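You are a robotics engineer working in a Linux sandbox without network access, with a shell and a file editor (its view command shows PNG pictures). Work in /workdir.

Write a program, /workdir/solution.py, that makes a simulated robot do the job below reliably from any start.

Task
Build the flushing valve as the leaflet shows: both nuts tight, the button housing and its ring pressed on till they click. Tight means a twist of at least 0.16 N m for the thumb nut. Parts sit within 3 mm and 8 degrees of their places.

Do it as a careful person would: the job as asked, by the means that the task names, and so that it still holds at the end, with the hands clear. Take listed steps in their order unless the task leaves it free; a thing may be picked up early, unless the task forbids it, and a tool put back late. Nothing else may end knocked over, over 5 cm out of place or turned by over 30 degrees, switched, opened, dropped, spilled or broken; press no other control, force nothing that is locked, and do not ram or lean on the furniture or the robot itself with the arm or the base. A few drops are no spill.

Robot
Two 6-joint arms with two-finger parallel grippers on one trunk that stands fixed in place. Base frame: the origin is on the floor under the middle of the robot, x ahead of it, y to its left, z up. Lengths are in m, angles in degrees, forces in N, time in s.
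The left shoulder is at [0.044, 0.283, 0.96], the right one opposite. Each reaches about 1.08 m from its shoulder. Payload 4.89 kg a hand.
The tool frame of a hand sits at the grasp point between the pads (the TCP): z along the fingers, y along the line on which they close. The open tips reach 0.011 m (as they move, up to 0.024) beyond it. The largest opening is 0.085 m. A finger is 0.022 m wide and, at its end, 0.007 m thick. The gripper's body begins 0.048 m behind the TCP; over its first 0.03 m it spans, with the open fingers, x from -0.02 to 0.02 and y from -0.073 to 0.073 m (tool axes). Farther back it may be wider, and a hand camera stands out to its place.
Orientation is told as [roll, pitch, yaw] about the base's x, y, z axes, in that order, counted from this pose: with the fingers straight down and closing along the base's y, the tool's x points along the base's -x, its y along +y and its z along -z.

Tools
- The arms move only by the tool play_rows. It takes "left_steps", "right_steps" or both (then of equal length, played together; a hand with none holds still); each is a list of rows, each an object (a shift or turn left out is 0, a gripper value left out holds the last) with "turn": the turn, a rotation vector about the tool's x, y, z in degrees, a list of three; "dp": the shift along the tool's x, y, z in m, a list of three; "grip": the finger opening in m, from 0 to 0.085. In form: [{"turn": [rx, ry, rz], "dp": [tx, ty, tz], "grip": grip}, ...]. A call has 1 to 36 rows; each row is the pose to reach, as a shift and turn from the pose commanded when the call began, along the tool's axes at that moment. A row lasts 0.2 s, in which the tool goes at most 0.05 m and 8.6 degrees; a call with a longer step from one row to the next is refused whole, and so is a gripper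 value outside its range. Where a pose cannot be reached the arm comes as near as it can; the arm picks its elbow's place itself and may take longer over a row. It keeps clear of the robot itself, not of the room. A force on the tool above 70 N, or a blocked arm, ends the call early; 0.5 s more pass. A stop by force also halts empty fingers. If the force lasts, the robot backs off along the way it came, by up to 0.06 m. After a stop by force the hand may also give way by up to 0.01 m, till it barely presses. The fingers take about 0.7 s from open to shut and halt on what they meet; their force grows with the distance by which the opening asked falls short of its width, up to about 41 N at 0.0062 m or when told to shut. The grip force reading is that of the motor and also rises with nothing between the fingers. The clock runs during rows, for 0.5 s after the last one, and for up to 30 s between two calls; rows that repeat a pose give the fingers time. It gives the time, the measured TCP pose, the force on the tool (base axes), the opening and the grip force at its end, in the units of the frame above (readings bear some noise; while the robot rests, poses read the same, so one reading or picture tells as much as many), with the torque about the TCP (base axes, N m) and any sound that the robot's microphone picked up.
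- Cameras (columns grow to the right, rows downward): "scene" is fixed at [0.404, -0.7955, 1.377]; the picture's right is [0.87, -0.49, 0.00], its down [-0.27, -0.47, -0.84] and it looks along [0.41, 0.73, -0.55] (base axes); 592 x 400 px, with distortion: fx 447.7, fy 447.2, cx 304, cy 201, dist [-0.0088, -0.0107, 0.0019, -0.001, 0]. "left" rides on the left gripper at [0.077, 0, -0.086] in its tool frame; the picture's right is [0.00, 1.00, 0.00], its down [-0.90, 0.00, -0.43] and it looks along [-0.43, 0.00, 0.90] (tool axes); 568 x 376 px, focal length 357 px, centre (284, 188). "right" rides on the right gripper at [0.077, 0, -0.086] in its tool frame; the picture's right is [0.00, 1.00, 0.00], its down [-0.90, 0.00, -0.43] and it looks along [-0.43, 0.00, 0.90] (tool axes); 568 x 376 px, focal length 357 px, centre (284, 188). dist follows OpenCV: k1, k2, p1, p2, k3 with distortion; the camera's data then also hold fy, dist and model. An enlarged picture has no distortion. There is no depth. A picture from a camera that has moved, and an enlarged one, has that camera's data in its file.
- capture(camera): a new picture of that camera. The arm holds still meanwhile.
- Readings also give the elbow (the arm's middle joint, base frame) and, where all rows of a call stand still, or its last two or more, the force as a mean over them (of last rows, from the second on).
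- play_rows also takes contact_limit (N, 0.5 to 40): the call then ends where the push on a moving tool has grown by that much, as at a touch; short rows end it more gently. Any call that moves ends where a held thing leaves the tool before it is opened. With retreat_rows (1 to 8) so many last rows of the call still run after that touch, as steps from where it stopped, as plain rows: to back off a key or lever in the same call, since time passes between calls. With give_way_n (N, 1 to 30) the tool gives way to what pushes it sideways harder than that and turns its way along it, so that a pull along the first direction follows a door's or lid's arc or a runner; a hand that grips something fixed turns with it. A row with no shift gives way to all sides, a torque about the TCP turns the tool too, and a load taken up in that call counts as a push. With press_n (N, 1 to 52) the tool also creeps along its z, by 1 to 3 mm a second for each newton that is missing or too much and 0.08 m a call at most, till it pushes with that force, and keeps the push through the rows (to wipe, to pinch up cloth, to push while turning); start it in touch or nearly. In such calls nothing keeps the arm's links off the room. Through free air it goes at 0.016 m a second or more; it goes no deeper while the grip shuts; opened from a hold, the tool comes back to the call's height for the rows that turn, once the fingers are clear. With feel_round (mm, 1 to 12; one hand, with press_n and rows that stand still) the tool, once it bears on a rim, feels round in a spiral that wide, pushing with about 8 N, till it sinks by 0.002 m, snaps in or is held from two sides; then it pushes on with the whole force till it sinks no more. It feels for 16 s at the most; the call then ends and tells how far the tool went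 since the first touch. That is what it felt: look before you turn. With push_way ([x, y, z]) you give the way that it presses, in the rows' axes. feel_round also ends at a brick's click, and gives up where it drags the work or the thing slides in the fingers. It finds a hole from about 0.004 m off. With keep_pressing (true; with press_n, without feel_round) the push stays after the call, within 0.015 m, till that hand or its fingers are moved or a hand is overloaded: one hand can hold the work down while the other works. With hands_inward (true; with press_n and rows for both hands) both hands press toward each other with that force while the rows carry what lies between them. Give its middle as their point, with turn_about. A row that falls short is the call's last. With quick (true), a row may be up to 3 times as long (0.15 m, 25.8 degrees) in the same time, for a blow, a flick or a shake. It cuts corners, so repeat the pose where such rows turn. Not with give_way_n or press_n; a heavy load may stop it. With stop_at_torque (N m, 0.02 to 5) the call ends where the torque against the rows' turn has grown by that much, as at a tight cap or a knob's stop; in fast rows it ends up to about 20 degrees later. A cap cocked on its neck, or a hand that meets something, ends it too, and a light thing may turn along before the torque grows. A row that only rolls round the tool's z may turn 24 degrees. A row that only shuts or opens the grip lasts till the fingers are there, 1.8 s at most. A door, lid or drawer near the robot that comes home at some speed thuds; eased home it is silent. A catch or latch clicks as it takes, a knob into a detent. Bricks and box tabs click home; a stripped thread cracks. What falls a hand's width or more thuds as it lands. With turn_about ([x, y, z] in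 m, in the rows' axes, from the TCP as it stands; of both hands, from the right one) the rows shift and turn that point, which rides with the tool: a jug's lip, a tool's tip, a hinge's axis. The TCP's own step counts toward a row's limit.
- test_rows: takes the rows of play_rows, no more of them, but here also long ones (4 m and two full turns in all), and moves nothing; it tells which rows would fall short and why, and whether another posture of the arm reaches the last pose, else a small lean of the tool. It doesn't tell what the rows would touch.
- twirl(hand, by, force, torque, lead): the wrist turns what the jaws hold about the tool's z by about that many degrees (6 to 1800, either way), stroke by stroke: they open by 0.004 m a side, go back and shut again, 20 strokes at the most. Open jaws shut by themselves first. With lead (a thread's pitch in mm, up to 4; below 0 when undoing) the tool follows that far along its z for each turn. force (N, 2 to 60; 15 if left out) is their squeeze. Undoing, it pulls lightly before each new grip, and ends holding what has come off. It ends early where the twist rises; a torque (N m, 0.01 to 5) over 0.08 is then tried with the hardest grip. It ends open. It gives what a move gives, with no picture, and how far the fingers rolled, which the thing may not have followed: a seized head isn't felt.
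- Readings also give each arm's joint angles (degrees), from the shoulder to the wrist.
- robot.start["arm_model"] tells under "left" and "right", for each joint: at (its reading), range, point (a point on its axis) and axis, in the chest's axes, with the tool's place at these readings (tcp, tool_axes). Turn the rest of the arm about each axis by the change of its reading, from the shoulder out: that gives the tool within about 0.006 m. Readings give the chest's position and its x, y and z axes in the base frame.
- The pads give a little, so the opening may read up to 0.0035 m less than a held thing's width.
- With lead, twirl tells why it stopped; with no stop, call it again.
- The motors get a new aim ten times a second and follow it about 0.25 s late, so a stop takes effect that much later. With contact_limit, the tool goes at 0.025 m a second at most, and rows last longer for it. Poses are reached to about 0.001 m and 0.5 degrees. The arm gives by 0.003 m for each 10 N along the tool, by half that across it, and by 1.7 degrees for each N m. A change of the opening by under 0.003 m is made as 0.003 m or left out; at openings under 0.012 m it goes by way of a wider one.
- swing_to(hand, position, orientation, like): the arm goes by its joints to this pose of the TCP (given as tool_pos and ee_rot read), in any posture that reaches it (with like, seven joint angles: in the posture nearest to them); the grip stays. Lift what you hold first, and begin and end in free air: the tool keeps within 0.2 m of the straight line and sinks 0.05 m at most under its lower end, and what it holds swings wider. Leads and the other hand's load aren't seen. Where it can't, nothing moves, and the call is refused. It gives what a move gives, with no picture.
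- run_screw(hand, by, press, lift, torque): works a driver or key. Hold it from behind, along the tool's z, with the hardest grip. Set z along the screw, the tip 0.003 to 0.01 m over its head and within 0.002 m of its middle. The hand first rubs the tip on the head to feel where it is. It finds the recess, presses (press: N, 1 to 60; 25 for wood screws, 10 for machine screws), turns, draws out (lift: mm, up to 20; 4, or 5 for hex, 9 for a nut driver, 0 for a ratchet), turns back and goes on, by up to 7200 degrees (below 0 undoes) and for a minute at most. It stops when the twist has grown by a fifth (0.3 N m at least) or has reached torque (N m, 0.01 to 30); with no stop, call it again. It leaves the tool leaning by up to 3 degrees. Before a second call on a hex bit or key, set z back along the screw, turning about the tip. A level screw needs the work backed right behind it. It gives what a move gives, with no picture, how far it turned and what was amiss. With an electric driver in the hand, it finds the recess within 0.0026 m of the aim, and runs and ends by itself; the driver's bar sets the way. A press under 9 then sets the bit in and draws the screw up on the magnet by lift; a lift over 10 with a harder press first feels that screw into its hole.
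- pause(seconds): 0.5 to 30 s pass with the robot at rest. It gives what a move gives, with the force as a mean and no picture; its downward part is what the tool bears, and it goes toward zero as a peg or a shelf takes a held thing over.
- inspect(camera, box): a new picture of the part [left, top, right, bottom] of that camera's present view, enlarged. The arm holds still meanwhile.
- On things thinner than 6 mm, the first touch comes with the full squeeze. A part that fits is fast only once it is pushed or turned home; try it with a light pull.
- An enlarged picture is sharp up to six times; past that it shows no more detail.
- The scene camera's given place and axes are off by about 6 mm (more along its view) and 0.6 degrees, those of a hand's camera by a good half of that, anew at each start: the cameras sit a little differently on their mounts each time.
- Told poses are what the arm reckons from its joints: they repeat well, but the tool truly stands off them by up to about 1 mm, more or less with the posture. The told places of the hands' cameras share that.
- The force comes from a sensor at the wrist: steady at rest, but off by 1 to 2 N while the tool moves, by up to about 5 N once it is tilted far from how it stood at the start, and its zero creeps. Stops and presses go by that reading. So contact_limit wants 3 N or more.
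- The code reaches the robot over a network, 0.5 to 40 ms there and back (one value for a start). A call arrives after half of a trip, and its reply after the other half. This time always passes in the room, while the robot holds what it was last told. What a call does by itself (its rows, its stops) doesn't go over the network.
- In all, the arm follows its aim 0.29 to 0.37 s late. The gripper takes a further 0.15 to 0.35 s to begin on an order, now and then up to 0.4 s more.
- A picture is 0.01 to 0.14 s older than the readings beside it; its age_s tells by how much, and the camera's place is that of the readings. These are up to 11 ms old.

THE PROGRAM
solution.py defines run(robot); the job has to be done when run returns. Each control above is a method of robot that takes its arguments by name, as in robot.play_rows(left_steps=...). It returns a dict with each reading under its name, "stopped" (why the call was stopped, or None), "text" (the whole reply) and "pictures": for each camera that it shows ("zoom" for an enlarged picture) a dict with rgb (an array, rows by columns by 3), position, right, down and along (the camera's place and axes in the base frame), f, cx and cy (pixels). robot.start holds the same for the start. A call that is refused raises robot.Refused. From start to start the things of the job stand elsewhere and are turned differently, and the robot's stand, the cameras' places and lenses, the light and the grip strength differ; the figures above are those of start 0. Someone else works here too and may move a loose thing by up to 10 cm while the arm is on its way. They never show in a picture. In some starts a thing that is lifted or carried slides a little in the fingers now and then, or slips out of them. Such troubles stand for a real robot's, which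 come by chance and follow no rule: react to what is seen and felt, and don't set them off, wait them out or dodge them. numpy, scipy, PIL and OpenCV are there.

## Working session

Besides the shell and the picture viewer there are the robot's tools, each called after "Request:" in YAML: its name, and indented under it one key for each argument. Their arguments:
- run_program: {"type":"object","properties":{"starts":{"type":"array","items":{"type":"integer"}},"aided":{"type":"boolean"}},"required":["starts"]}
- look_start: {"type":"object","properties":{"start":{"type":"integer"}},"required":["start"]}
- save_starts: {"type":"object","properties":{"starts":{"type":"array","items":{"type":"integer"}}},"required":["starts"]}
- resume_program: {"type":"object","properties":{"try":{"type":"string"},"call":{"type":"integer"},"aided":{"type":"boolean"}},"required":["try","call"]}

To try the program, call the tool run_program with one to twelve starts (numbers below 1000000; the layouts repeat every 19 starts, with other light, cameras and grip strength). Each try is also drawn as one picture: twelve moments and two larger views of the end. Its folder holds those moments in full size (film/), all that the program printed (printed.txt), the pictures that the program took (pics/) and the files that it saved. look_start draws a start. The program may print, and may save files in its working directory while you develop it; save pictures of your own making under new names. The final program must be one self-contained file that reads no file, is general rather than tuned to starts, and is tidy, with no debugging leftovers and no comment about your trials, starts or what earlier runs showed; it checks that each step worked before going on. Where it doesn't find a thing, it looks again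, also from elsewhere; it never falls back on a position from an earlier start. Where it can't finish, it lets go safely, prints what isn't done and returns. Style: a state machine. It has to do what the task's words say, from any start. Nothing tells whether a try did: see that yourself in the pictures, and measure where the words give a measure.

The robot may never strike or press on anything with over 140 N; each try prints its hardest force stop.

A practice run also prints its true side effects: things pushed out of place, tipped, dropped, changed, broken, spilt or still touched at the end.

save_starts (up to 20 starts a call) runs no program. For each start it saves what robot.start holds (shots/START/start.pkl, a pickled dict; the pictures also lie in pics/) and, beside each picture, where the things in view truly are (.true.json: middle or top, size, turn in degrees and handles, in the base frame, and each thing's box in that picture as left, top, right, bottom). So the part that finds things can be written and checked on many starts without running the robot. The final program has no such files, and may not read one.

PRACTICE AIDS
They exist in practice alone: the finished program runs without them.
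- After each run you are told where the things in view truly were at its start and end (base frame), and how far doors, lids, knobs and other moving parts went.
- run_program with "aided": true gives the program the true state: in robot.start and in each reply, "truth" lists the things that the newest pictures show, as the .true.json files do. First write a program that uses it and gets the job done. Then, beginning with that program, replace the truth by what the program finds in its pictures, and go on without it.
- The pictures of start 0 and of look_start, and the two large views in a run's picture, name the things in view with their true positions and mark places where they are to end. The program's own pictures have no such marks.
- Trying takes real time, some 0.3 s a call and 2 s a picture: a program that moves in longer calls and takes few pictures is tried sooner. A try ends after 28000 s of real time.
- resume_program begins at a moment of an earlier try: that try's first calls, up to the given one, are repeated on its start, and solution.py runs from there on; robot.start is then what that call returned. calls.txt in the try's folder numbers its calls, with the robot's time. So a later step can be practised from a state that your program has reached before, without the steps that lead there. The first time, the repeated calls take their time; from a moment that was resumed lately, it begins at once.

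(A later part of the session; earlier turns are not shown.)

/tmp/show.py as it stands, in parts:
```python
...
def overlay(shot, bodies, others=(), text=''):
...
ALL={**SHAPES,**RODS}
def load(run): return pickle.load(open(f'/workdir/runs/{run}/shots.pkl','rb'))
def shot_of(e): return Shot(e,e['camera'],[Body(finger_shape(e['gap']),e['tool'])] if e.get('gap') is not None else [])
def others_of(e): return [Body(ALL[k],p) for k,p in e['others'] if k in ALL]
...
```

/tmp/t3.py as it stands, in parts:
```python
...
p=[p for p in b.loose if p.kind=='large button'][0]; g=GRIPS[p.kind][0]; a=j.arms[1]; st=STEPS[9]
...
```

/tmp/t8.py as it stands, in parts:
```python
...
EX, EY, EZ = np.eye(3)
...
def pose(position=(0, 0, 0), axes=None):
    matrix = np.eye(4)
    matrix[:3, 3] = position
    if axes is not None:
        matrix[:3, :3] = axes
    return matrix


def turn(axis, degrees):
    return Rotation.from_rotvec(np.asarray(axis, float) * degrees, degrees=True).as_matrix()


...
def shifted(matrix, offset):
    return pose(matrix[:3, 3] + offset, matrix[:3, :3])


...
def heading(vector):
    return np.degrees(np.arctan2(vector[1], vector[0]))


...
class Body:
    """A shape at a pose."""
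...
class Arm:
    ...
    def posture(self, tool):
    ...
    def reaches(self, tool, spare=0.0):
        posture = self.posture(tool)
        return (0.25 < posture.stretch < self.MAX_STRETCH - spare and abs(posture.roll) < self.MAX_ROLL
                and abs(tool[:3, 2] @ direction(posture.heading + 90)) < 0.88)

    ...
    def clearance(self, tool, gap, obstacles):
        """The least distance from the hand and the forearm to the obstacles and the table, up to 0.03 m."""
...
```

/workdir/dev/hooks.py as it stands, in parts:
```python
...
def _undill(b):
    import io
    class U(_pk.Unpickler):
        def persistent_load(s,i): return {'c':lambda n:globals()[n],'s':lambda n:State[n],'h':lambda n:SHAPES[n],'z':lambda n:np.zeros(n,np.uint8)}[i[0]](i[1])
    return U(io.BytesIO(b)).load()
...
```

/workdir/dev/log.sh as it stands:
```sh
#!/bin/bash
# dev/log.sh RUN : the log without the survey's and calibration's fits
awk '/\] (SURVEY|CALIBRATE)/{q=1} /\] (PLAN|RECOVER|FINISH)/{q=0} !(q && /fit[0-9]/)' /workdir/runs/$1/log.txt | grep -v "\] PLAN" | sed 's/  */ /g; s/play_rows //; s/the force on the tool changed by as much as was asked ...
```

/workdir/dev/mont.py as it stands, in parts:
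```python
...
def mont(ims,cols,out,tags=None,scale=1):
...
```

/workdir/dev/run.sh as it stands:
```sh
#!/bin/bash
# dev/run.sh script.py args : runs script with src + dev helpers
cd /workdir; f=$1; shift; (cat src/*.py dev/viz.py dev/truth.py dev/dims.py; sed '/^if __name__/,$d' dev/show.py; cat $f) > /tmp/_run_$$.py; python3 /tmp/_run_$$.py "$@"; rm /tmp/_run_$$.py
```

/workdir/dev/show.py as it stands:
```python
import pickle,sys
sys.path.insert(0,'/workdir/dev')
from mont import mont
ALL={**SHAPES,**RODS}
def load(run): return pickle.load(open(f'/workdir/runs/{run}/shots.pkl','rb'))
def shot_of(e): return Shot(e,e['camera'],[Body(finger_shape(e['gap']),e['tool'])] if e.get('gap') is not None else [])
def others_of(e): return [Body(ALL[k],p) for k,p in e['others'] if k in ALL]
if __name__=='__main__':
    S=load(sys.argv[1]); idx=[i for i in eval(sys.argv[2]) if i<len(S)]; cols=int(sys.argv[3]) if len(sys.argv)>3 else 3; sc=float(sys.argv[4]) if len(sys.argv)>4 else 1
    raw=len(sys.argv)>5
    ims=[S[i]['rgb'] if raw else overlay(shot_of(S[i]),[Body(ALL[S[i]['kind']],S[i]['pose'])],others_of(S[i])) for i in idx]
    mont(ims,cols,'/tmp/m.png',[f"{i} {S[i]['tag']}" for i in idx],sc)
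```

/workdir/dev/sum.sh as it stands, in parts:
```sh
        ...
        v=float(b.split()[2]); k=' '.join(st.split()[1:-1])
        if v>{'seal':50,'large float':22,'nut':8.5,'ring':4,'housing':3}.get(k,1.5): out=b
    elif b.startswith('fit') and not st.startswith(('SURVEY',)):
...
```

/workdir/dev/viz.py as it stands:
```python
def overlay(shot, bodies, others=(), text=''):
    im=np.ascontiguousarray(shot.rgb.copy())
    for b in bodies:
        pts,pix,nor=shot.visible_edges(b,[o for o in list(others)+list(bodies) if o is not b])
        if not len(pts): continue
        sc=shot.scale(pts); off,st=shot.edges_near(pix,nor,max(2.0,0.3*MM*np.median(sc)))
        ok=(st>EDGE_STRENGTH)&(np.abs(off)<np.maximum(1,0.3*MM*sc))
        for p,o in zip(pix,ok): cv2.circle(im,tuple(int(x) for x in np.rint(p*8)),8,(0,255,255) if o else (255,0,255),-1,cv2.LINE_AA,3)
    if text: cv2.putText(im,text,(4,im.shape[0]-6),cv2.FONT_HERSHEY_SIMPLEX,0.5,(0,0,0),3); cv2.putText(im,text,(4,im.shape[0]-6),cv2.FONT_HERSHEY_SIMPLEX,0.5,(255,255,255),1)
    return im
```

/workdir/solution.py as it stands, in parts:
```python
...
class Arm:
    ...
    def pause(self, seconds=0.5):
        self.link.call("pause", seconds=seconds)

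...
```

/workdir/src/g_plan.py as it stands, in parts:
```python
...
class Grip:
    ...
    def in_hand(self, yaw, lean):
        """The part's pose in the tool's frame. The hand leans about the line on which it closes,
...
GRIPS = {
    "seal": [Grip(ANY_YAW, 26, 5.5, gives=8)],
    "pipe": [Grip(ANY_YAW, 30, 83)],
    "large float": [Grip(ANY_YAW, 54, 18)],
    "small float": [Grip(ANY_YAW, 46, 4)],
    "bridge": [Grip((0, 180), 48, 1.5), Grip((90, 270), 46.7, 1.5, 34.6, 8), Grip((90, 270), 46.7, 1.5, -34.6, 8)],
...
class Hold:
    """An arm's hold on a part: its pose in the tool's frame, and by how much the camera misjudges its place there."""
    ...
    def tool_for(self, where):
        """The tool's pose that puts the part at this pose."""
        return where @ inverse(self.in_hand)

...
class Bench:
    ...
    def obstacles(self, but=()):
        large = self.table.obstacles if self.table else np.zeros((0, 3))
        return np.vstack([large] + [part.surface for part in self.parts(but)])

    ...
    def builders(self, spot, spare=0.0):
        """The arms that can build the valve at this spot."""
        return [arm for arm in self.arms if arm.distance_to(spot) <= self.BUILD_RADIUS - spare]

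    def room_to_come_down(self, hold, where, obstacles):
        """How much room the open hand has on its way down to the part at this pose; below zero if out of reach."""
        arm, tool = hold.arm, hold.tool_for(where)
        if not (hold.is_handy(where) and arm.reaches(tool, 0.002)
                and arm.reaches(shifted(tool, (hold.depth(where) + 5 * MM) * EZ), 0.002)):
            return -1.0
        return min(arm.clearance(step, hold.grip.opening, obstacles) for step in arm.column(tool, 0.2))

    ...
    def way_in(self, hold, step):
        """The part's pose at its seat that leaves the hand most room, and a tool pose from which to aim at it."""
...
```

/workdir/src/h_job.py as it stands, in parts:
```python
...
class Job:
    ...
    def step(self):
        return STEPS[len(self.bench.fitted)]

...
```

Request:
run_program:
  starts: [0,2,6,7,9,12]

```text
start 0: the program ran to its end; ended at 1688 s after 942 calls; force stops 0; side effects: none; picture: runs/021_start0/film.png
truly, at the start (base frame, m): flushing valve base middle [0.895, 0.195, 0.819], turned -33.0 degrees; valve seal middle [0.688, 0.178, 0.747], turned 80.0 degrees; overflow pipe middle [0.689, 0.082, 0.796], turned -177.0 degrees; large float middle [0.85, 0.042, 0.757], turned -159.0 degrees; small float middle [0.685, -0.115, 0.75], turned -19.0 degrees; valve bridge middle [0.815, -0.15, 0.745], turned -40.0 degrees; large button middle [0.701, -0.204, 0.752], turned -161.0 degrees; small button middle [0.724, -0.351, 0.752], turned 109.0 degrees; thumb nut middle [0.884, -0.039, 0.748], turned -146.0 degrees; thumb nut middle [0.648, -0.18, 0.748], turned -72.0 degrees; button housing middle [0.826, -0.31, 0.758], turned 152.0 degrees; button ring middle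 [0.81, -0.427, 0.747], turned -167.0 degrees
truly, at the end (base frame, m): flushing valve base middle [0.793, 0.006, 0.819], turned 30.0 degrees; valve seal middle [0.793, 0.005, 0.777], turned 93.0 degrees; overflow pipe middle [0.793, 0.005, 0.841], turned -133.0 degrees; large float middle [0.793, 0.005, 0.813], turned 179.0 degrees; small float middle [0.793, 0.005, 0.84], turned -17.0 degrees; valve bridge middle [0.793, 0.006, 0.88], turned 30.0 degrees; large button middle [0.701, -0.204, 0.752], turned -161.0 degrees; small button middle [0.724, -0.351, 0.752], turned 109.0 degrees; thumb nut middle [0.754, -0.017, 0.893], turned 104.0 degrees; thumb nut middle [0.832, 0.028, 0.893], turned -68.0 degrees; button housing middle [0.793, 0.006, 0.903], turned 152.0 degrees; button ring middle [0.81, -0.427, 0.747], turned -167.0 degrees
pick: the large float is not where it was
calibrate: the views of the base don't agree
press: the right arm fell short
plan: no hand gets at what is needed next
pick: the housing is not where it was
plan: no hand gets at what is needed next
plan: no hand gets at what is needed next
pick: the housing is not where it was
plan: no hand gets at what is needed next
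plan: no hand gets at what is needed next
plan: no hand gets at what is needed next
Not done: housing, small button, large button, ring

start 2: the program ran to its end; ended at 1436 s after 855 calls; force stops 0; side effects: none; picture: runs/021_start2/film.png
truly, at the start (base frame, m): flushing valve base middle [0.946, -0.035, 0.819], turned 95.0 degrees; valve seal middle [0.677, -0.052, 0.747], turned 172.0 degrees; overflow pipe middle [0.692, 0.05, 0.796], turned -40.0 degrees; large float middle [0.904, 0.127, 0.757], turned 49.0 degrees; small float middle [0.756, 0.292, 0.75], turned -40.0 degrees; valve bridge middle [0.776, -0.208, 0.745], turned -53.0 degrees; large button middle [0.808, -0.01, 0.752], turned 148.0 degrees; small button middle [0.775, -0.464, 0.752], turned -157.0 degrees; thumb nut middle [0.748, -0.378, 0.748], turned 88.0 degrees; thumb nut middle [0.681, -0.208, 0.748], turned 44.0 degrees; button housing middle [0.666, -0.347, 0.758], turned 47.0 degrees; button ring middle [0.868, -0.398, 0.747], turned 57.0 degrees
truly, at the end (base frame, m): flushing valve base middle [0.747, -0.053, 0.819], turned 39.0 degrees; valve seal middle [0.747, -0.053, 0.777], turned 167.0 degrees; overflow pipe middle [0.746, -0.053, 0.84], turned -1.0 degrees; large float middle [0.747, -0.053, 0.813], turned 62.0 degrees; small float middle [0.746, -0.053, 0.84], turned -45.0 degrees; valve bridge middle [0.746, -0.053, 0.88], turned 39.0 degrees; large button middle [0.795, 0.095, 0.752], turned 148.0 degrees; small button middle [0.775, -0.464, 0.752], turned -157.0 degrees; thumb nut middle [0.712, -0.082, 0.895], turned 129.0 degrees; thumb nut middle [0.782, -0.025, 0.893], turned 46.0 degrees; button housing middle [0.666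, -0.347, 0.758], turned 47.0 degrees; button ring middle [0.868, -0.398, 0.747], turned 57.0 degrees
insert: the nut caught on its way in
tighten: the nut does not get tight
pick: the nut is not where it was
pick: the nut is not where it was
pick: the nut is not where it was
pick: the nut is not where it was
pick: the nut is not where it was
pick: the nut is not where it was
pick: the nut is not where it was
pick: the nut is not where it was
Not done: nut, housing, small button, large button, ring

start 6: the program ran to its end; ended at 1590 s after 946 calls; force stops 0; side effects: none; picture: runs/021_start6/film.png
truly, at the start (base frame, m): flushing valve base middle [0.83, -0.088, 0.819], turned 6.0 degrees; valve seal middle [0.697, 0.353, 0.747], turned -159.0 degrees; overflow pipe middle [0.689, -0.013, 0.796], turned -118.0 degrees; large float middle [0.754, 0.191, 0.757], turned -133.0 degrees; small float middle [0.72, 0.078, 0.75], turned -116.0 degrees; valve bridge middle [0.937, -0.335, 0.745], turned -38.0 degrees; large button middle [0.98, 0.041, 0.752], turned 136.0 degrees; small button middle [0.698, -0.114, 0.752], turned -83.0 degrees; thumb nut middle [0.841, 0.138, 0.748], turned -74.0 degrees; thumb nut middle [0.862, -0.228, 0.748], turned 119.0 degrees; button housing middle [0.766, -0.38, 0.758], turned -113.0 degrees; button ring middle [0.699, -0.217, 0.747], turned 90.0 degrees
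truly, at the end (base frame, m): flushing valve base middle [0.769, -0.019, 0.819], turned -14.0 degrees; valve seal middle [0.769, -0.02, 0.777], turned 137.0 degrees; overflow pipe middle [0.769, -0.02, 0.841], turned -88.0 degrees; large float middle [0.769, -0.02, 0.813], turned -146.0 degrees; small float middle [0.769, -0.02, 0.84], turned -70.0 degrees; valve bridge middle [0.77, -0.019, 0.88], turned -14.0 degrees; large button middle [0.762, -0.017, 0.923], turned -14.0 degrees; small button middle [0.781, -0.022, 0.923], turned -14.0 degrees; thumb nut middle [0.813, -0.031, 0.893], turned -33.0 degrees; thumb nut middle [0.726, -0.008, 0.893], turned 119.0 degrees; button housing middle [0.77, -0.019, 0.903], turned -83.0 degrees; button ring middle [0.77, -0.019, 0.919], turned 98.0 degrees
plan: no hand gets at what is needed next
plan: no hand gets at what is needed next
insert: the bridge caught on its way in
press: the right arm fell short
plan: no hand gets at what is needed next
pick: the ring is not where it was
pick: the ring is not where it was
plan: no hand gets at what is needed next
pick: the ring is not where it was
plan: no hand gets at what is needed next
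pick: the ring is not where it was
pick: the ring is not where it was
Not done: ring

start 7: the program ran to its end; ended at 1342 s after 715 calls; force stops 0; side effects: none; picture: runs/021_start7/film.png
truly, at the start (base frame, m): flushing valve base middle [0.902, -0.069, 0.819], turned -33.0 degrees; valve seal middle [0.706, 0.366, 0.747], turned -127.0 degrees; overflow pipe middle [0.925, 0.1, 0.796], turned -167.0 degrees; large float middle [0.74, 0.172, 0.757], turned -68.0 degrees; small float middle [0.74, 0.028, 0.75], turned 84.0 degrees; valve bridge middle [0.872, -0.234, 0.745], turned -83.0 degrees; large button middle [0.824, 0.191, 0.752], turned -134.0 degrees; small button middle [0.689, -0.183, 0.752], turned -127.0 degrees; thumb nut middle [0.791, 0.095, 0.748], turned -16.0 degrees; thumb nut middle [0.781, -0.111, 0.748], turned -70.0 degrees; button housing middle [0.769, -0.173, 0.758], turned 80.0 degrees; button ring middle [0.748, -0.34, 0.747], turned 7.0 degrees
truly, at the end (base frame, m): flushing valve base middle [0.78, -0.004, 0.819], turned -32.0 degrees; valve seal middle [0.78, -0.004, 0.777], turned -123.0 degrees; overflow pipe middle [0.78, -0.004, 0.841], turned -139.0 degrees; large float middle [0.78, -0.005, 0.813], turned -68.0 degrees; small float middle [0.78, -0.004, 0.84], turned 84.0 degrees; valve bridge middle [0.78, -0.003, 0.88], turned -31.0 degrees; large button middle [0.773, 0.0, 0.923], turned -33.0 degrees; small button middle [0.79, -0.009, 0.923], turned -33.0 degrees; thumb nut middle [0.818, -0.027, 0.893], turned 107.0 degrees; thumb nut middle [0.742, 0.02, 0.893], turned -140.0 degrees; button housing middle [0.78, -0.003, 0.903], turned 78.0 degrees; button ring middle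 [0.78, -0.003, 0.919], turned 36.0 degrees
press: the right arm fell short
plan: no hand gets at what is needed next
plan: no hand gets at what is needed next

start 9: the program ran to its end; ended at 1229 s after 695 calls; force stops 0; side effects: none; picture: runs/021_start9/film.png
truly, at the start (base frame, m): flushing valve base middle [0.862, -0.182, 0.819], turned 79.0 degrees; valve seal middle [0.728, 0.146, 0.747], turned -68.0 degrees; overflow pipe middle [1.015, 0.043, 0.796], turned -30.0 degrees; large float middle [0.702, -0.172, 0.757], turned -133.0 degrees; small float middle [0.706, -0.044, 0.75], turned 17.0 degrees; valve bridge middle [0.954, -0.356, 0.745], turned 70.0 degrees; large button middle [0.752, 0.038, 0.752], turned -8.0 degrees; small button middle [0.876, -0.537, 0.752], turned 151.0 degrees; thumb nut middle [0.852, -0.005, 0.748], turned 78.0 degrees; thumb nut middle [0.643, -0.345, 0.748], turned -154.0 degrees; button housing middle [0.728, -0.415, 0.758], turned -107.0 degrees; button ring middle [0.753, -0.317, 0.747], turned 137.0 degrees
truly, at the end (base frame, m): flushing valve base middle [0.861, -0.182, 0.819], turned 81.0 degrees; valve seal middle [0.861, -0.181, 0.777], turned -74.0 degrees; overflow pipe middle [0.86, -0.182, 0.841], turned -83.0 degrees; large float middle [0.86, -0.182, 0.813], turned -100.0 degrees; small float middle [0.861, -0.182, 0.84], turned 38.0 degrees; valve bridge middle [0.862, -0.182, 0.88], turned 81.0 degrees; large button middle [0.86, -0.189, 0.923], turned 81.0 degrees; small button middle [0.863, -0.169, 0.923], turned 81.0 degrees; thumb nut middle [0.868, -0.137, 0.893], turned 90.0 degrees; thumb nut middle [0.853, -0.226, 0.893], turned -127.0 degrees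; button housing middle [0.862, -0.182, 0.903], turned -56.0 degrees; button ring middle [0.862, -0.182, 0.919], turned 157.0 degrees
pick: the large float is not where it was
aim: the right arm was stopped: stopped in row 10 (right hand): the held thing left the tool; the commanded pose is now the measured one
plan: no hand gets at what is needed next
plan: no hand gets at what is needed next
press: the right arm fell short

start 12: the program ran to its end; ended at 1081 s after 566 calls; force stops 0; side effects: none; picture: runs/021_start12/film.png
truly, at the start (base frame, m): flushing valve base middle [0.71, 0.022, 0.819], turned 4.0 degrees; valve seal middle [0.925, 0.075, 0.747], turned -145.0 degrees; overflow pipe middle [0.841, -0.022, 0.796], turned 118.0 degrees; large float middle [0.811, 0.195, 0.757], turned -95.0 degrees; small float middle [0.677, 0.158, 0.75], turned -37.0 degrees; valve bridge middle [0.994, -0.13, 0.745], turned 88.0 degrees; large button middle [0.782, -0.231, 0.752], turned -45.0 degrees; small button middle [0.937, -0.028, 0.752], turned -27.0 degrees; thumb nut middle [0.721, -0.137, 0.748], turned -160.0 degrees; thumb nut middle [0.73, -0.264, 0.748], turned 176.0 degrees; button housing middle [0.912, -0.381, 0.758], turned -86.0 degrees; button ring middle [0.95, -0.271, 0.747], turned 36.0 degrees
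truly, at the end (base frame, m): flushing valve base middle [0.711, 0.021, 0.819], turned 2.0 degrees; valve seal middle [0.71, 0.022, 0.777], turned -179.0 degrees; overflow pipe middle [0.71, 0.022, 0.84], turned 119.0 degrees; large float middle [0.71, 0.022, 0.813], turned -125.0 degrees; small float middle [0.711, 0.021, 0.84], turned -50.0 degrees; valve bridge middle [0.71, 0.022, 0.88], turned -179.0 degrees; large button middle [0.702, 0.022, 0.923], turned 3.0 degrees; small button middle [0.722, 0.023, 0.923], turned 2.0 degrees; thumb nut middle [0.756, 0.023, 0.893], turned -168.0 degrees; thumb nut middle [0.666, 0.02, 0.893], turned 180.0 degrees; button housing middle [0.71, 0.022, 0.903], turned -54.0 degrees; button ring middle [0.71, 0.022, 0.919], turned 37.0 degrees
press: the right arm fell short
```

```bash
cd /workdir; sed -i "s/'seal':50/'seal':53/" dev/sum.sh; dev/sum.sh 021 | cut -c1-150 | awk '{k=$0; sub(/#[0-9]+/,"",k); if(seen[k]++<1) print}'; grep -h "fell short" -B4 runs/021_start{0,12,6}/log.txt | cut -c1-200
```

```text
== 021_start0 [1680.8 #938] 
  #82 PICK large float left: fit40 large float sup 0.15
  #82 PICK large float left: the large float is not where it was
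  #146 SET_DOWN large float left: in hand change [-0.95 -0.33 -1.85] [0.4 1.2 0. ]
  #291 CALIBRATE small float right: fit108 base sup 0.61
  #319 CALIBRATE small float right: the views of the base don't agree
  #424 CHECK small float right: seated off [-1.44 -0.7 0. ]
  #554 PRESS housing right: play_rows {'press_n': 50} stopped= None ['heard=snap']
  #556 PRESS housing right: the right arm fell short
  #598 PLAN: no hand gets at what is needed next
  #642 PICK housing left: fit235 housing sup 0.21
  #642 PICK housing left: the housing is not where it was
  #770 PICK housing left: fit353 housing sup 0.20
== 021_start12 [1071.5 #562] 
  #118 SET_DOWN bridge right: in hand change [-0.19 2.14 0.63] [-0.2 0.2 -0.1]
  #267 CHECK large float left: seated off [-1.45 0.56 0. ]
  #507 PRESS ring right: play_rows {'press_n': 50} stopped= None ['heard=snap']
  #510 PRESS ring right: the right arm fell short
== 021_start2 [1429.1 #851] 
  #434 INSERT nut right: over seat 12.40 F [-0.2 1.4 -0.9]
  #445 INSERT nut right: over seat 8.88 F [ 1.7 0.6 -2. ]
  #449 TIGHTEN nut right: the nut does not get tight
  #494 PICK nut right: fit143 nut sup 0.19
  #494 PICK nut right: the nut is not where it was
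  #539 PICK nut right: fit161 nut sup 0.15
  #584 PICK nut right: fit181 nut sup 0.19
  #629 PICK nut right: fit197 nut sup 0.16
  #674 PICK nut right: fit219 nut sup 0.05
  #719 PICK nut right: fit238 nut sup 0.15
  #764 PICK nut right: fit255 nut sup 0.16
  #809 PICK nut right: fit271 nut sup 0.16
== 021_start6 [1583.0 #942] 
  #388 INSERT bridge right: over seat 4.06 F [-1.1 -0.7 0.4]
  #391 AIM bridge right: in hand change [-0.01 -0. 4.09] [-0.1 0.2 0.1]
  #679 PICK ring left: fit174 ring sup 0.19
  #679 PICK ring left: the ring is not where it was
  #719 PICK ring left: fit181 ring sup 0.22
  #793 PICK ring left: fit188 ring sup 0.21
  #867 PICK ring left: fit195 ring sup 0.21
  #907 PICK ring left: fit200 ring sup 0.15
== 021_start7 [1333.1 #711] 
  #351 CALIBRATE bridge right: fit105 base sup 0.67
== 021_start9 [1221.0 #691] 
  #193 PICK large float right: fit62 large float sup 0.16
  #193 PICK large float right: the large float is not where it was
  #309 AIM bridge right: LOST/THUD  z [0.941, -0.3569, 0.9363] gap 0.02
  #309 AIM bridge right: the right arm was stopped: stopped in row 10 (right hand): the held thing left the tool
[1062.4 #544]     over seat 1.42  F [-0.3  0.8  0.7]
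[1062.4 #544] PRESS housing right
[1065.4 #545]     play_rows {'press_n': 20} stopped= None [] F [-0.9, 0.8, 21.0] T [0.1, 0.04, 0.01] z [0.7929, 0.0058, 0.9305] gap 0.0489
[1078.4 #554]     play_rows {'press_n': 50} stopped= None ['heard=snap'] F [-6.7, -3.5, 50.6] T [-0.12, 0.33, 0.0] z [0.7923, 0.0056, 0.9347] gap 0.0
[1080.9 #556]   SETBACK the right arm fell short
--
[ 967.1 #497]     over seat 1.69  F [ 0.5 -0.9  1.6]
[ 967.1 #497] PRESS ring right
[ 970.1 #498]     play_rows {'press_n': 20} stopped= None [] F [-0.9, -0.5, 19.2] T [0.14, 0.12, -0.03] z [0.7101, 0.021, 0.9336] gap 0.0552
[ 982.4 #507]     play_rows {'press_n': 50} stopped= None ['heard=snap'] F [-9.7, -4.7, 50.8] T [-0.19, 0.41, -0.04] z [0.7094, 0.0223, 0.9463] gap 0.048
[ 988.0 #510]   SETBACK the right arm fell short
--
[1068.1 #589]     over seat 1.15  F [-0.7 -0.2  0.9]
[1068.1 #589] PRESS ring right
[1071.1 #590]     play_rows {'press_n': 20} stopped= None [] F [-3.2, -2.0, 19.6] T [-0.05, -0.02, 0.0] z [0.7701, -0.019, 0.9328] gap 0.0557
[1083.4 #599]     play_rows {'press_n': 50} stopped= None ['heard=snap'] F [-7.8, -3.4, 48.8] T [-0.25, 0.17, 0.0] z [0.7704, -0.0199, 0.9465] gap 0.0483
[1088.0 #602]   SETBACK the right arm fell short
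```

```bash
cd /workdir && cat > /tmp/x.py <<'EOF'
def run(robot):
    def show(tag,r): print(tag,r['right_tool_pos'],r['right_contact_force'],r['right_finger_gap'],r.get('stopped'),r.get('heard')); return r
    show('start',robot.start)
    r=show('push',robot.play_rows(right_steps=[{}]*12,press_n=50)); print(r['text'][:1500])
    show('pause',robot.pause(seconds=0.5))
    show('null',robot.play_rows(right_steps=[{}]))
    show('up5',robot.play_rows(right_steps=[{'dp':[0,0,-0.005]}]))
    show('up5',robot.play_rows(right_steps=[{'dp':[0,0,-0.005]}]))
    show('up5',robot.play_rows(right_steps=[{'dp':[0,0,-0.005]}]))
    show('up5',robot.play_rows(right_steps=[{'dp':[0,0,-0.005]}]))
    show('up20',robot.play_rows(right_steps=[{'dp':[0,0,-0.02]}]))
EOF
cp /tmp/x.py solution.py; dev/log.sh 021_start2 200 | sed -n '/#425\]/,/#540\]/p' | cut -c1-220 | head -50; dev/log.sh 021_start0 260 | grep -A9 "#556\] SETBACK"; grep "#59[0-9]\]" runs/021_start0/log.txt | head; grep "found" runs/021_start{6,9,7}/log.txt | cut -c1-200
```

```text
[ 758.1 #425] grip 24.4 of 24.5 force 48.6
[ 758.1 #426] fit120 nut sup 0.99 d [ 0.2 0.1 -0.5] r [-0. 0.3 0. ] at [737.2 -77.6 919.7]
[ 758.1 #426] in hand change [-0.21 0.02 0.51] [-0. 0.3 0. ] bias [ 0.1 0. -0.2]
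[ 758.1 #427] fit121 base sup 0.82 d [0.5 0.5 0. ] r [0.1 0. 6.1] at [747.4 -52.7 740.8]
[ 758.1 #428] fit122 stud sup 1.00 d [ 0.2 -0.3 -0.1] r [0. 0. 0.] at [713. -81.7 740.7]
[ 758.1 #428] INSERT nut right
[ 764.9 #434] {'contact_limit': 5} stopped= TOUCH [] F [-0.2, 1.4, -0.9] T [0.02, -0.05, 0.03] z [0.7131, -0.0819, 0.9317] gap 0.0244
[ 764.9 #434] grip 24.4 of 24.5 force 48.7
[ 764.9 #434] over seat 12.40 F [-0.2 1.4 -0.9]
[ 764.9 #434] AIM nut right
[ 767.2 #436] grip 24.4 of 24.5 force 48.9
[ 767.2 #437] fit123 nut sup 0.99 d [ 0.1 0. -0.1] r [ 0. -0.1 -0. ] at [736.3 -78. 920.8]
[ 767.2 #437] in hand change [-0.11 0.02 0.12] [-0. -0.1 0. ] bias [ 0.1 0. -0.2]
[ 767.2 #438] fit124 base sup 0.82 d [-0.6 -0. 0.3] r [0.1 0. 6.1] at [746.9 -52.8 741.1]
[ 767.2 #439] fit125 stud sup 0.93 d [ 0.3 -0.2 -0. ] r [ 0. 0. -0.] at [712.6 -81.7 740.8]
[ 767.2 #439] INSERT nut right
[ 774.4 #445] {'contact_limit': 5} stopped= TOUCH [] F [1.7, 0.6, -2.0] T [0.04, -0.11, 0.01] z [0.7127, -0.0816, 0.9283] gap 0.0241
[ 774.4 #445] grip 24.1 of 24.5 force 48.6
[ 774.4 #445] over seat 8.88 F [ 1.7 0.6 -2. ]
[ 774.4 #445] TIGHTEN nut right
[ 841.1 #446] twirl {'hand': 'right', 'by': 1800, 'force': 15, 'torque': 0.22, 'lead': 1.25} stopped= None [] F [0.2, 0.1, -0.8] T [-0.01, 0.02, 0.02] z [0.7119, -0.0819, 0.9261] gap 0.0364
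[ 918.3 #447] twirl {'hand': 'right', 'by': 1800, 'force': 15, 'torque': 0.22, 'lead': 1.25} stopped= the grip shut on nothing [] F [0.0, 0.6, -1.2] T [-0.09, 0.0, 0.04] z [0.7118, -0.0816, 0.9273] ga
[ 920.4 #448] twirl {'hand': 'right', 'by': 1800, 'force': 15, 'torque': 0.22, 'lead': 1.25} stopped= the jaws are shut, and hold nothing [] F [0.0, 0.5, -1.1] T [-0.06, -0.02, 0.03] z [0.7118, -0.081
[ 922.6 #449] twirl {'hand': 'right', 'by': 1800, 'force': 15, 'torque': 0.22, 'lead': 1.25} stopped= the jaws are shut, and hold nothing [] F [-0.1, 0.6, -1.2] T [-0.08, -0.02, 0.02] z [0.7118, -0.08
[ 922.6 #449] SETBACK the nut does not get tight
[ 922.6 #449] RECOVER nut right
[ 925.7 #451] -> SURVEY None None 0.0s
[ 925.7 #451] SURVEY 
[ 971.7 #491] found [('nut', array([ 786., -191., 759.]), 177)]
[ 971.7 #491] -> PICK ('nut', 'right', 144) [ 0.791 -0.227] 1.5s
[ 971.7 #491] PICK nut right
[ 978.7 #494] fit143 nut sup 0.19 d [ 24.8 -16.9 -1. ] r [ 0.5 1. -0.1] at [ 810.3 -207.5 758.5]
[ 978.7 #494] SETBACK the nut is not where it was
[ 978.7 #494] RECOVER nut right
[ 982.7 #496] -> SURVEY None [ 0.791 -0.227] 0.0s
[ 982.7 #496] SURVEY 
[1030.6 #536] found [('nut', array([ 786., -190., 760.]), 177)]
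[1030.6 #536] -> PICK ('nut', 'right', 144) [ 0.786 -0.226] 0.1s
[1030.6 #536] PICK nut right
[1036.2 #539] fit161 nut sup 0.15 d [ 23.9 -16. 0.2] r [-0.4 -0.7 0. ] at [ 809.6 -205.8 759.7]
[1036.2 #539] SETBACK the nut is not where it was
[1036.2 #539] RECOVER nut right
[1040.2 #541] -> SURVEY None [ 0.786 -0.226] 0.0s
[1040.2 #541] SURVEY 
[1088.5 #581] found [('nut', array([ 779., -181., 760.]), 177)]
[1088.5 #581] -> PICK ('nut', 'right', 143) [ 0.808 -0.183] 2.4s
[1088.5 #581] PICK nut right
[1096.4 #584] fit181 nut sup 0.19 d [-2.9 8.6 0.1] r [ 0.1 -0.7 0. ] at [ 775.8 -172.5 759.7]
[1096.4 #584] SETBACK the nut is not where it was
[1096.4 #584] RECOVER nut right
[1080.9 #556] SETBACK the right arm fell short
[1080.9 #556] RECOVER housing right
[1083.6 #558] -> SURVEY None None 0.0s
[1083.6 #558] SURVEY 
[1149.5 #598] found [('housing', array([1098., -102., 774.]), 106)]
[1149.5 #598] SETBACK no hand gets at what is needed next
[1149.5 #598] RECOVER 
[1149.5 #598] -> SURVEY None None 0.0s
[1149.5 #598] SURVEY 
[1200.1 #637] found [('housing', array([993., 628., 779.]), 90)]
[1138.7 #592]     fit216 housing sup 0.24 d [-16.5 -16.5   0. ] r [-0. -0.  0.] at [1088.5 -101.5  740. ]
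[1138.7 #592]     fit217 housing sup 0.17 d [-19.1 -25.1  -0.6] r [-0.2 -0.1 54. ] at [1090.6 -102.7  762. ]
[1138.7 #592]     fit218 housing sup 0.27 d [-9.   3.9  0.8] r [11.3 11.8 -1.2] at [1079.5 -102.7  741.3]
[1138.7 #592]     fit219 housing sup 0.30 d [ 0.7  4.2 -0.7] r [12.1 -0.2  5. ] at [1080.2 -103.5  741.2]
[1138.7 #592]     fit220 housing sup 0.32 d [-0.6 -4.6  7.9] r [24.4  0.4  0.2] at [1090.  -108.2  765.9]
[1138.7 #592]     fit221 housing sup 0.48 d [8.  7.5 7.9] r [12.3 12.4 -3.1] at [1097.9 -100.7  769.8]
[1138.7 #592]     fit222 housing sup 0.74 d [2.5 1.  5.3] r [12.   5.1 -1.2] at [1100.5  -99.   771. ]
[1138.7 #592]     fit223 housing sup 0.75 d [-7.8 -8.4 13.8] r [12.1  0.2 -0.5] at [1092.7 -106.5  780.6]
[1149.5 #598]     found [('housing', array([1098., -102.,  774.]), 106)]
[1149.5 #598] PLAN 
runs/021_start6/log.txt:[  45.8 #47]     found []
runs/021_start6/log.txt:[ 430.2 #324]     found []
runs/021_start6/log.txt:[ 481.2 #367]     found []
runs/021_start6/log.txt:[1140.7 #639]     found [('ring', array([1012.,  673.,  769.]), 90)]
runs/021_start6/log.txt:[1189.9 #674]     found [('ring', array([1003.,  653.,  778.]), 90)]
runs/021_start6/log.txt:[1250.0 #714]     found [('ring', array([944., 626., 789.]), 90)]
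runs/021_start6/log.txt:[1309.1 #754]     found [('ring', array([1019.,  659.,  769.]), 90)]
runs/021_start6/log.txt:[1356.7 #788]     found [('ring', array([1013.,  657.,  769.]), 90)]
runs/021_start6/log.txt:[1415.0 #827]     found [('ring', array([1018.,  659.,  769.]), 90)]
runs/021_start6/log.txt:[1463.3 #862]     found [('ring', array([1014.,  657.,  769.]), 90)]
runs/021_start6/log.txt:[1524.4 #902]     found [('ring', array([1006.,  654.,  769.]), 90)]
runs/021_start6/log.txt:[1583.0 #942]     found [('ring', array([1019.,  659.,  769.]), 90)]
runs/021_start9/log.txt:[  47.7 #46]     found []
runs/021_start9/log.txt:[ 329.3 #241]     found [('large float', array([ 703., -242.,  741.]), 0)]
runs/021_start9/log.txt:[ 474.6 #352]     found [('bridge', array([1138.,  -80.,  757.]), 9)]
runs/021_start9/log.txt:[ 522.7 #393]     found [('bridge', array([1145.,  -84.,  751.]), 8)]
runs/021_start9/log.txt:[ 571.4 #434]     found [('bridge', array([ 940., -342.,  741.]), 0)]
runs/021_start9/log.txt:[1221.0 #691]     found [('ring', array([ 861., -182.,  912.]), 0)]
runs/021_start7/log.txt:[  50.2 #48]     found []
runs/021_start7/log.txt:[1209.7 #630]     found [('ring', array([1114., -200.,  772.]), 108)]
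runs/021_start7/log.txt:[1263.0 #666]     found [('ring', array([1143.,   81.,  769.]), 85)]
runs/021_start7/log.txt:[1333.1 #711]     found [('ring', array([781.,  -3., 913.]), 0)]
```

Request:
resume_program:
  try: "021_start12"
  call: 506

```text
start 12: the program ran to its end; ended at 990 s after 8 calls; force stops 0; side effects: none; picture: runs/022_start12/film.png
truly, at the start (base frame, m): flushing valve base middle [0.71, 0.022, 0.819], turned 4.0 degrees; valve seal middle [0.925, 0.075, 0.747], turned -145.0 degrees; overflow pipe middle [0.841, -0.022, 0.796], turned 118.0 degrees; large float middle [0.811, 0.195, 0.757], turned -95.0 degrees; small float middle [0.677, 0.158, 0.75], turned -37.0 degrees; valve bridge middle [0.994, -0.13, 0.745], turned 88.0 degrees; large button middle [0.782, -0.231, 0.752], turned -45.0 degrees; small button middle [0.937, -0.028, 0.752], turned -27.0 degrees; thumb nut middle [0.721, -0.137, 0.748], turned -160.0 degrees; thumb nut middle [0.73, -0.264, 0.748], turned 176.0 degrees; button housing middle [0.912, -0.381, 0.758], turned -86.0 degrees; button ring middle [0.95, -0.271, 0.747], turned 36.0 degrees
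truly, at the end (base frame, m): flushing valve base middle [0.711, 0.022, 0.819], turned 2.0 degrees; valve seal middle [0.71, 0.022, 0.777], turned -179.0 degrees; overflow pipe middle [0.71, 0.022, 0.84], turned 119.0 degrees; large float middle [0.71, 0.022, 0.813], turned -125.0 degrees; small float middle [0.711, 0.021, 0.84], turned -50.0 degrees; valve bridge middle [0.71, 0.022, 0.88], turned -179.0 degrees; large button middle [0.702, 0.022, 0.923], turned 2.0 degrees; small button middle [0.722, 0.023, 0.923], turned 2.0 degrees; thumb nut middle [0.756, 0.023, 0.893], turned -168.0 degrees; thumb nut middle [0.666, 0.02, 0.893], turned 180.0 degrees; button housing middle [0.71, 0.022, 0.903], turned -54.0 degrees; button ring middle [0.71, 0.022, 0.919], turned 37.0 degrees
start [0.7094, 0.0216, 0.9486] [1.1, -1.3, 1.0] 0.0452 None None
push [0.7094, 0.0223, 0.9461] [-9.7, -4.7, 50.8] 0.048 None snap
t: 982.4
left_tool_pos: [0.4392, 0.5005, 1.0787]
left_ee_rot: [0.0, -0.2, -0.2]
left_contact_force: [-0.1, -0.2, 0.4]
left_mean force: [-0.07, -0.16, 0.34]
left_ft_torque: [0.03, -0.02, 0.02]
left_finger_gap: 0.0852
left_grasp_force: 0.0
left_joint angles: [-32.1, -17.1, 0.0, 113.9, 96.9, 89.9, -32.3]
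left_elbow: [-0.0419, 0.348, 1.3661]
right_tool_pos: [0.7094, 0.0223, 0.9461]
right_ee_rot: [-0.1, -0.8, 2.5]
right_contact_force: [-9.7, -4.7, 50.8]
right_mean force: [-7.91, -3.69, 42.17]
right_ft_torque: [-0.19, 0.41, -0.04]
right_finger_gap: 0.048
right_grasp_force: 15.1
right_joint angles: [24.5, 43.1, 0.0, 59.3, 103.0, 90.4, 22.0]
right_elbow: [0.321, -0.293, 1.27]
right joints allow a turn about the tool's z of: [150.0, -190.0]
chest position: [-0.0013, -0.0, 0.96]
chest axes: [[1.0, 0.0, 0.0015], [0.0, 1.0, 0.0001], [-0.0015, -0.0001, 1.0]]
heard: snap
pause [0.7095, 0.0223, 0.9461] [-9.7, -4.9, 50.9] 0.048 None None
null [0.7095, 0.0223, 0.9461] [-9.9, -5.0, 50.8] 0.048 None None
up5 [0.7094, 0.0222, 0.9473] [-9.8, -3.2, 43.2] 0.0444 None None
up5 [0.7095, 0.0223, 0.9471] [-4.2, -2.2, 31.7] 0.0456 None None
up5 [0.7095, 0.0222, 0.9476] [-3.7, -2.9, 25.9] 0.0436 None None
up5 [0.7096, 0.0222, 0.9476] [-3.0, 0.7, 16.7] 0.0436 None None
up20 [0.7095, 0.0209, 0.9587] [0.2, -1.1, 0.3] 0.0452 stopped in row 1 (right hand): the held thing left the tool; the commanded pose is now the measured one None
```

```bash
cd /workdir && grep -h "twirl" runs/021_*/log.txt | sed 's/.*stopped= //' | sed 's/the twist at the wrist.*asked.*\[\]/TQ/' | sed 's/ T \[.*\] z/ z/' | cut -c1-100 | head -40; for r in 6 9 2 7; do echo; grep -E "fit[0-9]+ .* sup 0\.[789]" runs/021_start$r/log.txt | grep -E "at \[ *(1[01][0-9][0-9]|786)" | head -4 | sed 's/  */ /g' | cut -c1-140; done; dev/log.sh 021_start6 | sed -n '/#28[0-9]\]/,/#370\]/p' | grep -v "fit\|grip" | head -20
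```

```text
None [] F [0.2, 0.1, -0.1] z [0.828, 0.0353, 0.9235] gap 0.0372
None [] F [-0.4, 0.5, -0.3] z [0.8279, 0.0367, 0.9211] gap 0.0372
TQ F [0.5, 0.0, -0.2] z [0.8286, 0.037, 0.9199] gap 0.0372
None [] F [0.0, -0.6, 0.3] z [0.7536, -0.0156, 0.9232] gap 0.0372
None [] F [-0.5, 0.0, -0.1] z [0.7534, -0.0162, 0.9201] gap 0.0372
TQ F [-0.4, -0.2, 0.1] z [0.7533, -0.0158, 0.9193] gap 0.0363
None [] F [0.7, -0.9, -0.3] z [0.7556, 0.0246, 0.9225] gap 0.0372
None [] F [-0.1, -0.7, 0.3] z [0.7556, 0.0249, 0.9194] gap 0.0372
TQ F [0.0, -1.4, 0.3] z [0.7556, 0.0249, 0.9192] gap 0.0372
None [] F [-0.3, -0.6, 0.5] z [0.6655, 0.02, 0.9232] gap 0.0376
None [] F [0.0, -1.1, -0.1] z [0.6655, 0.0199, 0.9214] gap 0.0372
TQ F [0.7, -0.5, -0.1] z [0.6653, 0.0197, 0.9214] gap 0.0372
None [] F [0.3, 0.2, -0.9] z [0.7823, -0.024, 0.9226] gap 0.0361
None [] F [0.0, 0.4, -0.3] z [0.7823, -0.024, 0.9198] gap 0.0361
TQ F [0.0, 0.4, -1.2] z [0.7826, -0.0243, 0.9199] gap 0.0372
None [] F [0.2, 0.1, -0.8] z [0.7119, -0.0819, 0.9261] gap 0.0364
the grip shut on nothing [] F [0.0, 0.6, -1.2] z [0.7118, -0.0816, 0.9273] gap 0.0
the jaws are shut, and hold nothing [] F [0.0, 0.5, -1.1] z [0.7118, -0.0815, 0.9273] gap 0.0
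the jaws are shut, and hold nothing [] F [-0.1, 0.6, -1.2] z [0.7118, -0.0815, 0.9273] gap 0.0
None [] F [0.5, -0.1, -0.3] z [0.8142, -0.0224, 0.9227] gap 0.0378
None [] F [0.1, 0.7, -0.9] z [0.8147, -0.0218, 0.9199] gap 0.0378
TQ F [-0.1, 0.2, -0.8] z [0.8156, -0.0226, 0.9188] gap 0.0371
None [] F [-0.7, -0.5, -0.5] z [0.7259, -0.0083, 0.923] gap 0.0378
None [] F [-0.2, -0.2, -0.3] z [0.7253, -0.0082, 0.9212] gap 0.0378
TQ F [-0.5, -0.5, -0.1] z [0.7251, -0.0084, 0.9205] gap 0.0371
None [] F [-0.4, 0.3, -0.1] z [0.8196, -0.0207, 0.9232] gap 0.0377
None [] F [-0.3, -0.1, 0.1] z [0.8218, -0.0219, 0.9206] gap 0.0377
TQ F [-0.9, -0.2, 0.4] z [0.8217, -0.0214, 0.921] gap 0.0371
None [] F [0.3, 0.8, -0.3] z [0.742, 0.0192, 0.9228] gap 0.0371
None [] F [0.5, 0.6, 0.1] z [0.7419, 0.0193, 0.9203] gap 0.036
TQ F [1.3, 1.1, 0.3] z [0.7422, 0.0186, 0.9192] gap 0.036
None [] F [-0.2, 0.1, 0.3] z [0.8694, -0.1366, 0.9235] gap 0.0377
None [] F [0.0, -0.2, 0.9] z [0.8693, -0.1372, 0.9204] gap 0.0377
TQ F [-0.6, -1.0, 0.5] z [0.8698, -0.1361, 0.9204] gap 0.0372
None [] F [-0.2, 0.0, 0.4] z [0.8531, -0.2253, 0.9228] gap 0.0372
None [] F [-0.1, -0.2, 0.4] z [0.854, -0.2263, 0.9197] gap 0.0372
TQ F [-0.3, -0.4, 0.4] z [0.8534, -0.2263, 0.9192] gap 0.0364

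[1107.5 #615] fit167 ring sup 0.74 d [-11.8 -1.7 6.8] r [12. 0. -0.] at [1007.4 670.9 773. ]
[1156.8 #650] fit173 ring sup 0.96 d [-11.7 -5.3 7.9] r [12.1 0. -0. ] at [1002.7 652.7 777.5]
[1276.3 #730] fit185 ring sup 0.94 d [23.8 18.1 -0. ] r [ 0. 0. -36.4] at [1020.3 659.4 768. ]
[1325.3 #764] fit187 ring sup 0.95 d [23.5 16.3 -0.1] r [ 0.1 0.1 -36.4] at [1015. 657.5 767.9]

[ 17.9 #17] fit4 pipe sup 0.92 d [-4.1 1.4 3.9] r [0. 0.3 0. ] at [1010.9 41.4 743.9]
[ 110.3 #84] fit35 pipe sup 0.92 d [ 0.7 3.3 -0.2] r [-0.1 0. 0. ] at [1014.5 43.7 739.8]
[ 448.0 #330] fit108 bridge sup 0.76 d [-6.9 4.1 11.6] r [ 3.7 1.5 -1.1] at [1137.5 -81.1 751.8]
[ 448.0 #330] fit109 bridge sup 0.79 d [0.6 1.7 5.1] r [12. 0.2 -0.1] at [1138.1 -80.4 757.2]

[ 950.4 #473] fit136 nut sup 0.76 d [-0.2 -1. 0.6] r [11.8 1. 4.9] at [ 786.9 -192.4 757.1]
[1019.2 #526] fit159 small button sup 0.93 d [21.8 11.7 -2. ] r [ -0.2 -0. 173. ] at [ 786.2 -459.4 738. ]
[1076.9 #571] fit179 small button sup 0.94 d [21.9 11.8 -1.9] r [ -0.2 0. 173.2] at [ 786.4 -459.3 738.1]
[1134.7 #616] fit195 small button sup 0.93 d [22.1 12.1 -2.2] r [-2.000e-01 -1.000e-01 1.732e+02] at [ 786.5 -459. 737.8]

[1181.5 #612] fit162 ring sup 0.79 d [-6.2 0.3 1.5] r [ 16. -11.6 0.4] at [1120. -209. 769.]
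[1181.5 #612] fit163 ring sup 0.82 d [-3.7 5.9 0.6] r [12.8 -1. -0.7] at [1116.2 -202.7 768.7]
[1181.5 #612] fit164 ring sup 0.82 d [-3.5 5.5 1. ] r [ 8.6 -2.1 -1.1] at [1112.7 -196.7 768.7]
[1236.1 #648] fit182 ring sup 0.71 d [ 8.6 -0.7 -4. ] r [12. -0. -0.] at [1149.5 79.7 762.4]
[ 386.8 #284] seated off [-0. 0.16 0. ]
[ 386.8 #284] SETBACK no hand gets at what is needed next
[ 386.8 #284] RECOVER 
[ 386.8 #284] -> SURVEY None None 0.0s
[ 386.8 #284] SURVEY 
[ 430.2 #324] found []
[ 430.2 #324] SETBACK no hand gets at what is needed next
[ 430.2 #324] RECOVER 
[ 430.2 #324] -> SURVEY None None 0.0s
[ 430.2 #324] SURVEY 
[ 481.2 #367] found []
[ 481.2 #367] -> PICK ('bridge', 'right', 0) None 0.0s
[ 481.2 #367] PICK bridge right
```

```bash
cd /workdir && cat > dev/showm.py <<'EOF'
# dev/run.sh dev/showm.py cols scale RUN:idx ... (idx with r suffix = raw)
ims=[];tags=[];C={}
for a in sys.argv[3:]:
    r,i=a.split(':'); raw=i.endswith('r'); i=int(i.rstrip('r')); e=C.setdefault(r,None) or C.__setitem__(r,load(r)) or C[r]; e=e[i]
    ims.append(e['rgb'] if raw or 'kind' not in e else overlay(shot_of(e),[Body(ALL[e['kind']],e['pose'])],others_of(e))); tags.append(f"{r[4:]} {i} {e['tag']}")
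mont(ims,int(sys.argv[1]),'/tmp/m.png',tags,float(sys.argv[2]))
EOF
dev/run.sh dev/showm.py 3 0.8 021_start0:222 021_start6:173 021_start9:109 021_start2:136 021_start7:163 021_start0:108
```

```text
(no output)
```

View /tmp/m.png

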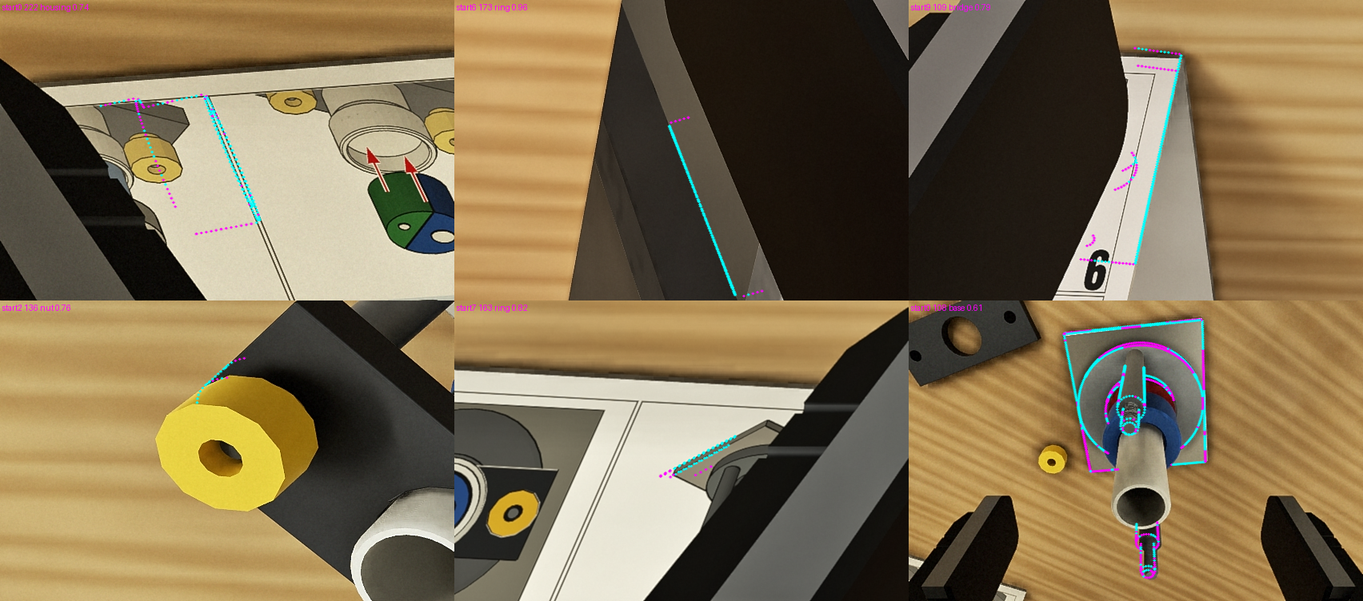

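```bash
cd /workdir && cat > dev/k.sh <<'EOF'
#!/bin/bash
# dev/k.sh script.py : runs with src + hooks' loader; kept(run,call) gives (job,state)
cd /workdir; (cat src/*.py dev/truth.py; sed -n '/^def _undill/,/return U/p' dev/hooks.py; echo "import pickle as _pk
def kept(run,call):
    j,s,st=_undill(_pk.load(open(f'/workdir/runs/{run}/kept.pkl','rb'))[call]); return j,s
class Dev(Job): pass"; cat $1) > /tmp/_k_$$.py; shift; python3 /tmp/_k_$$.py "$@"; rm /tmp/_k_$$.py
EOF
chmod +x dev/k.sh; cat > /tmp/q.py <<'EOF'
for call in (284,324):
    j,s=kept('021_start6',call); b=j.bench; step=j.step; part=[p for p in b.loose if p.kind=='bridge'][0]
    print(call,step.kind,part.place,heading(part.pose[:3,0]),b.base.place,heading(b.base.pose[:3,0]),[a.side for a in b.builders(b.base.place)],len(b.table.obstacles),b.table.obstacles[:,0].min())
    for arm in b.arms:
        for yaw in (0,180):
            h=Hold(arm,part,GRIPS['bridge'][0],GRIPS['bridge'][0].in_hand(yaw,0))
            print(arm.side,yaw,round(b.room_to_come_down(h,part.pose,b.obstacles(but=[part])),4),b.way_in(h,step) is not None)
            for y in (0,180):
                seat=b.base.pose@step.seat@pose(axes=turn(EZ,y)); t=h.tool_for(seat); over=shifted(t,(b.valve_top+0.018-seat[2,3])*EZ)
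                print('    ',y,arm.reaches(t),arm.reaches(over),round(arm.posture(t).roll),round(arm.posture(over).stretch,3),round(arm.clearance(t,0.056,b.obstacles(but=[part])),4))
EOF
dev/k.sh /tmp/q.py
cat > solution.py <<'EOF'
def run(robot):
    def show(tag,r): print(tag,r['right_tool_pos'],r['right_ee_rot'],r['right_contact_force'],r['right_finger_gap'],r.get('stopped'),[l for l in r.get('text','').split('\n') if not l.startswith(('left_','right_','chest','t:','right j'))]); return r
    show('start',robot.start)
    for i in range(5): show('twirl',robot.twirl(hand='right',by=360,force=15,torque=0.22,lead=1.25))
EOF
```

```text
284 bridge [1.13046295 0.07648321 0.74      ] 88.47134778496483 [ 0.76903544 -0.01543835  0.74133215] -7.851816805526509 ['left', 'right'] 2070 1.1050000000000006
left 0 -1.0 True
     0 True True 14 0.755 0.0122
     180 True True -166 0.755 0.0122
left 180 -1.0 True
     0 True True -166 0.755 0.0122
     180 True True 14 0.755 0.0122
right 0 -1.0 True
     0 True True -28 0.74 0.0122
     180 True True 152 0.74 0.0122
right 180 -1.0 True
     0 True True 152 0.74 0.0122
     180 True True -28 0.74 0.0122
324 bridge [ 1.12889469 -0.213553    0.74133215] 88.99468753837517 [ 0.76917745 -0.0154245   0.74133215] -7.8843542468194245 ['left', 'right'] 2175 1.1100000000000005
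left 0 -1.0 True
     0 True True 14 0.755 0.0122
     180 True True -166 0.755 0.0122
left 180 -1.0 True
     0 True True -166 0.755 0.0122
     180 True True 14 0.755 0.0122
right 0 -1.0 True
     0 True True -28 0.74 0.0122
     180 True True 152 0.74 0.0122
right 180 -1.0 True
     0 True True 152 0.74 0.0122
     180 True True -28 0.74 0.0122
```

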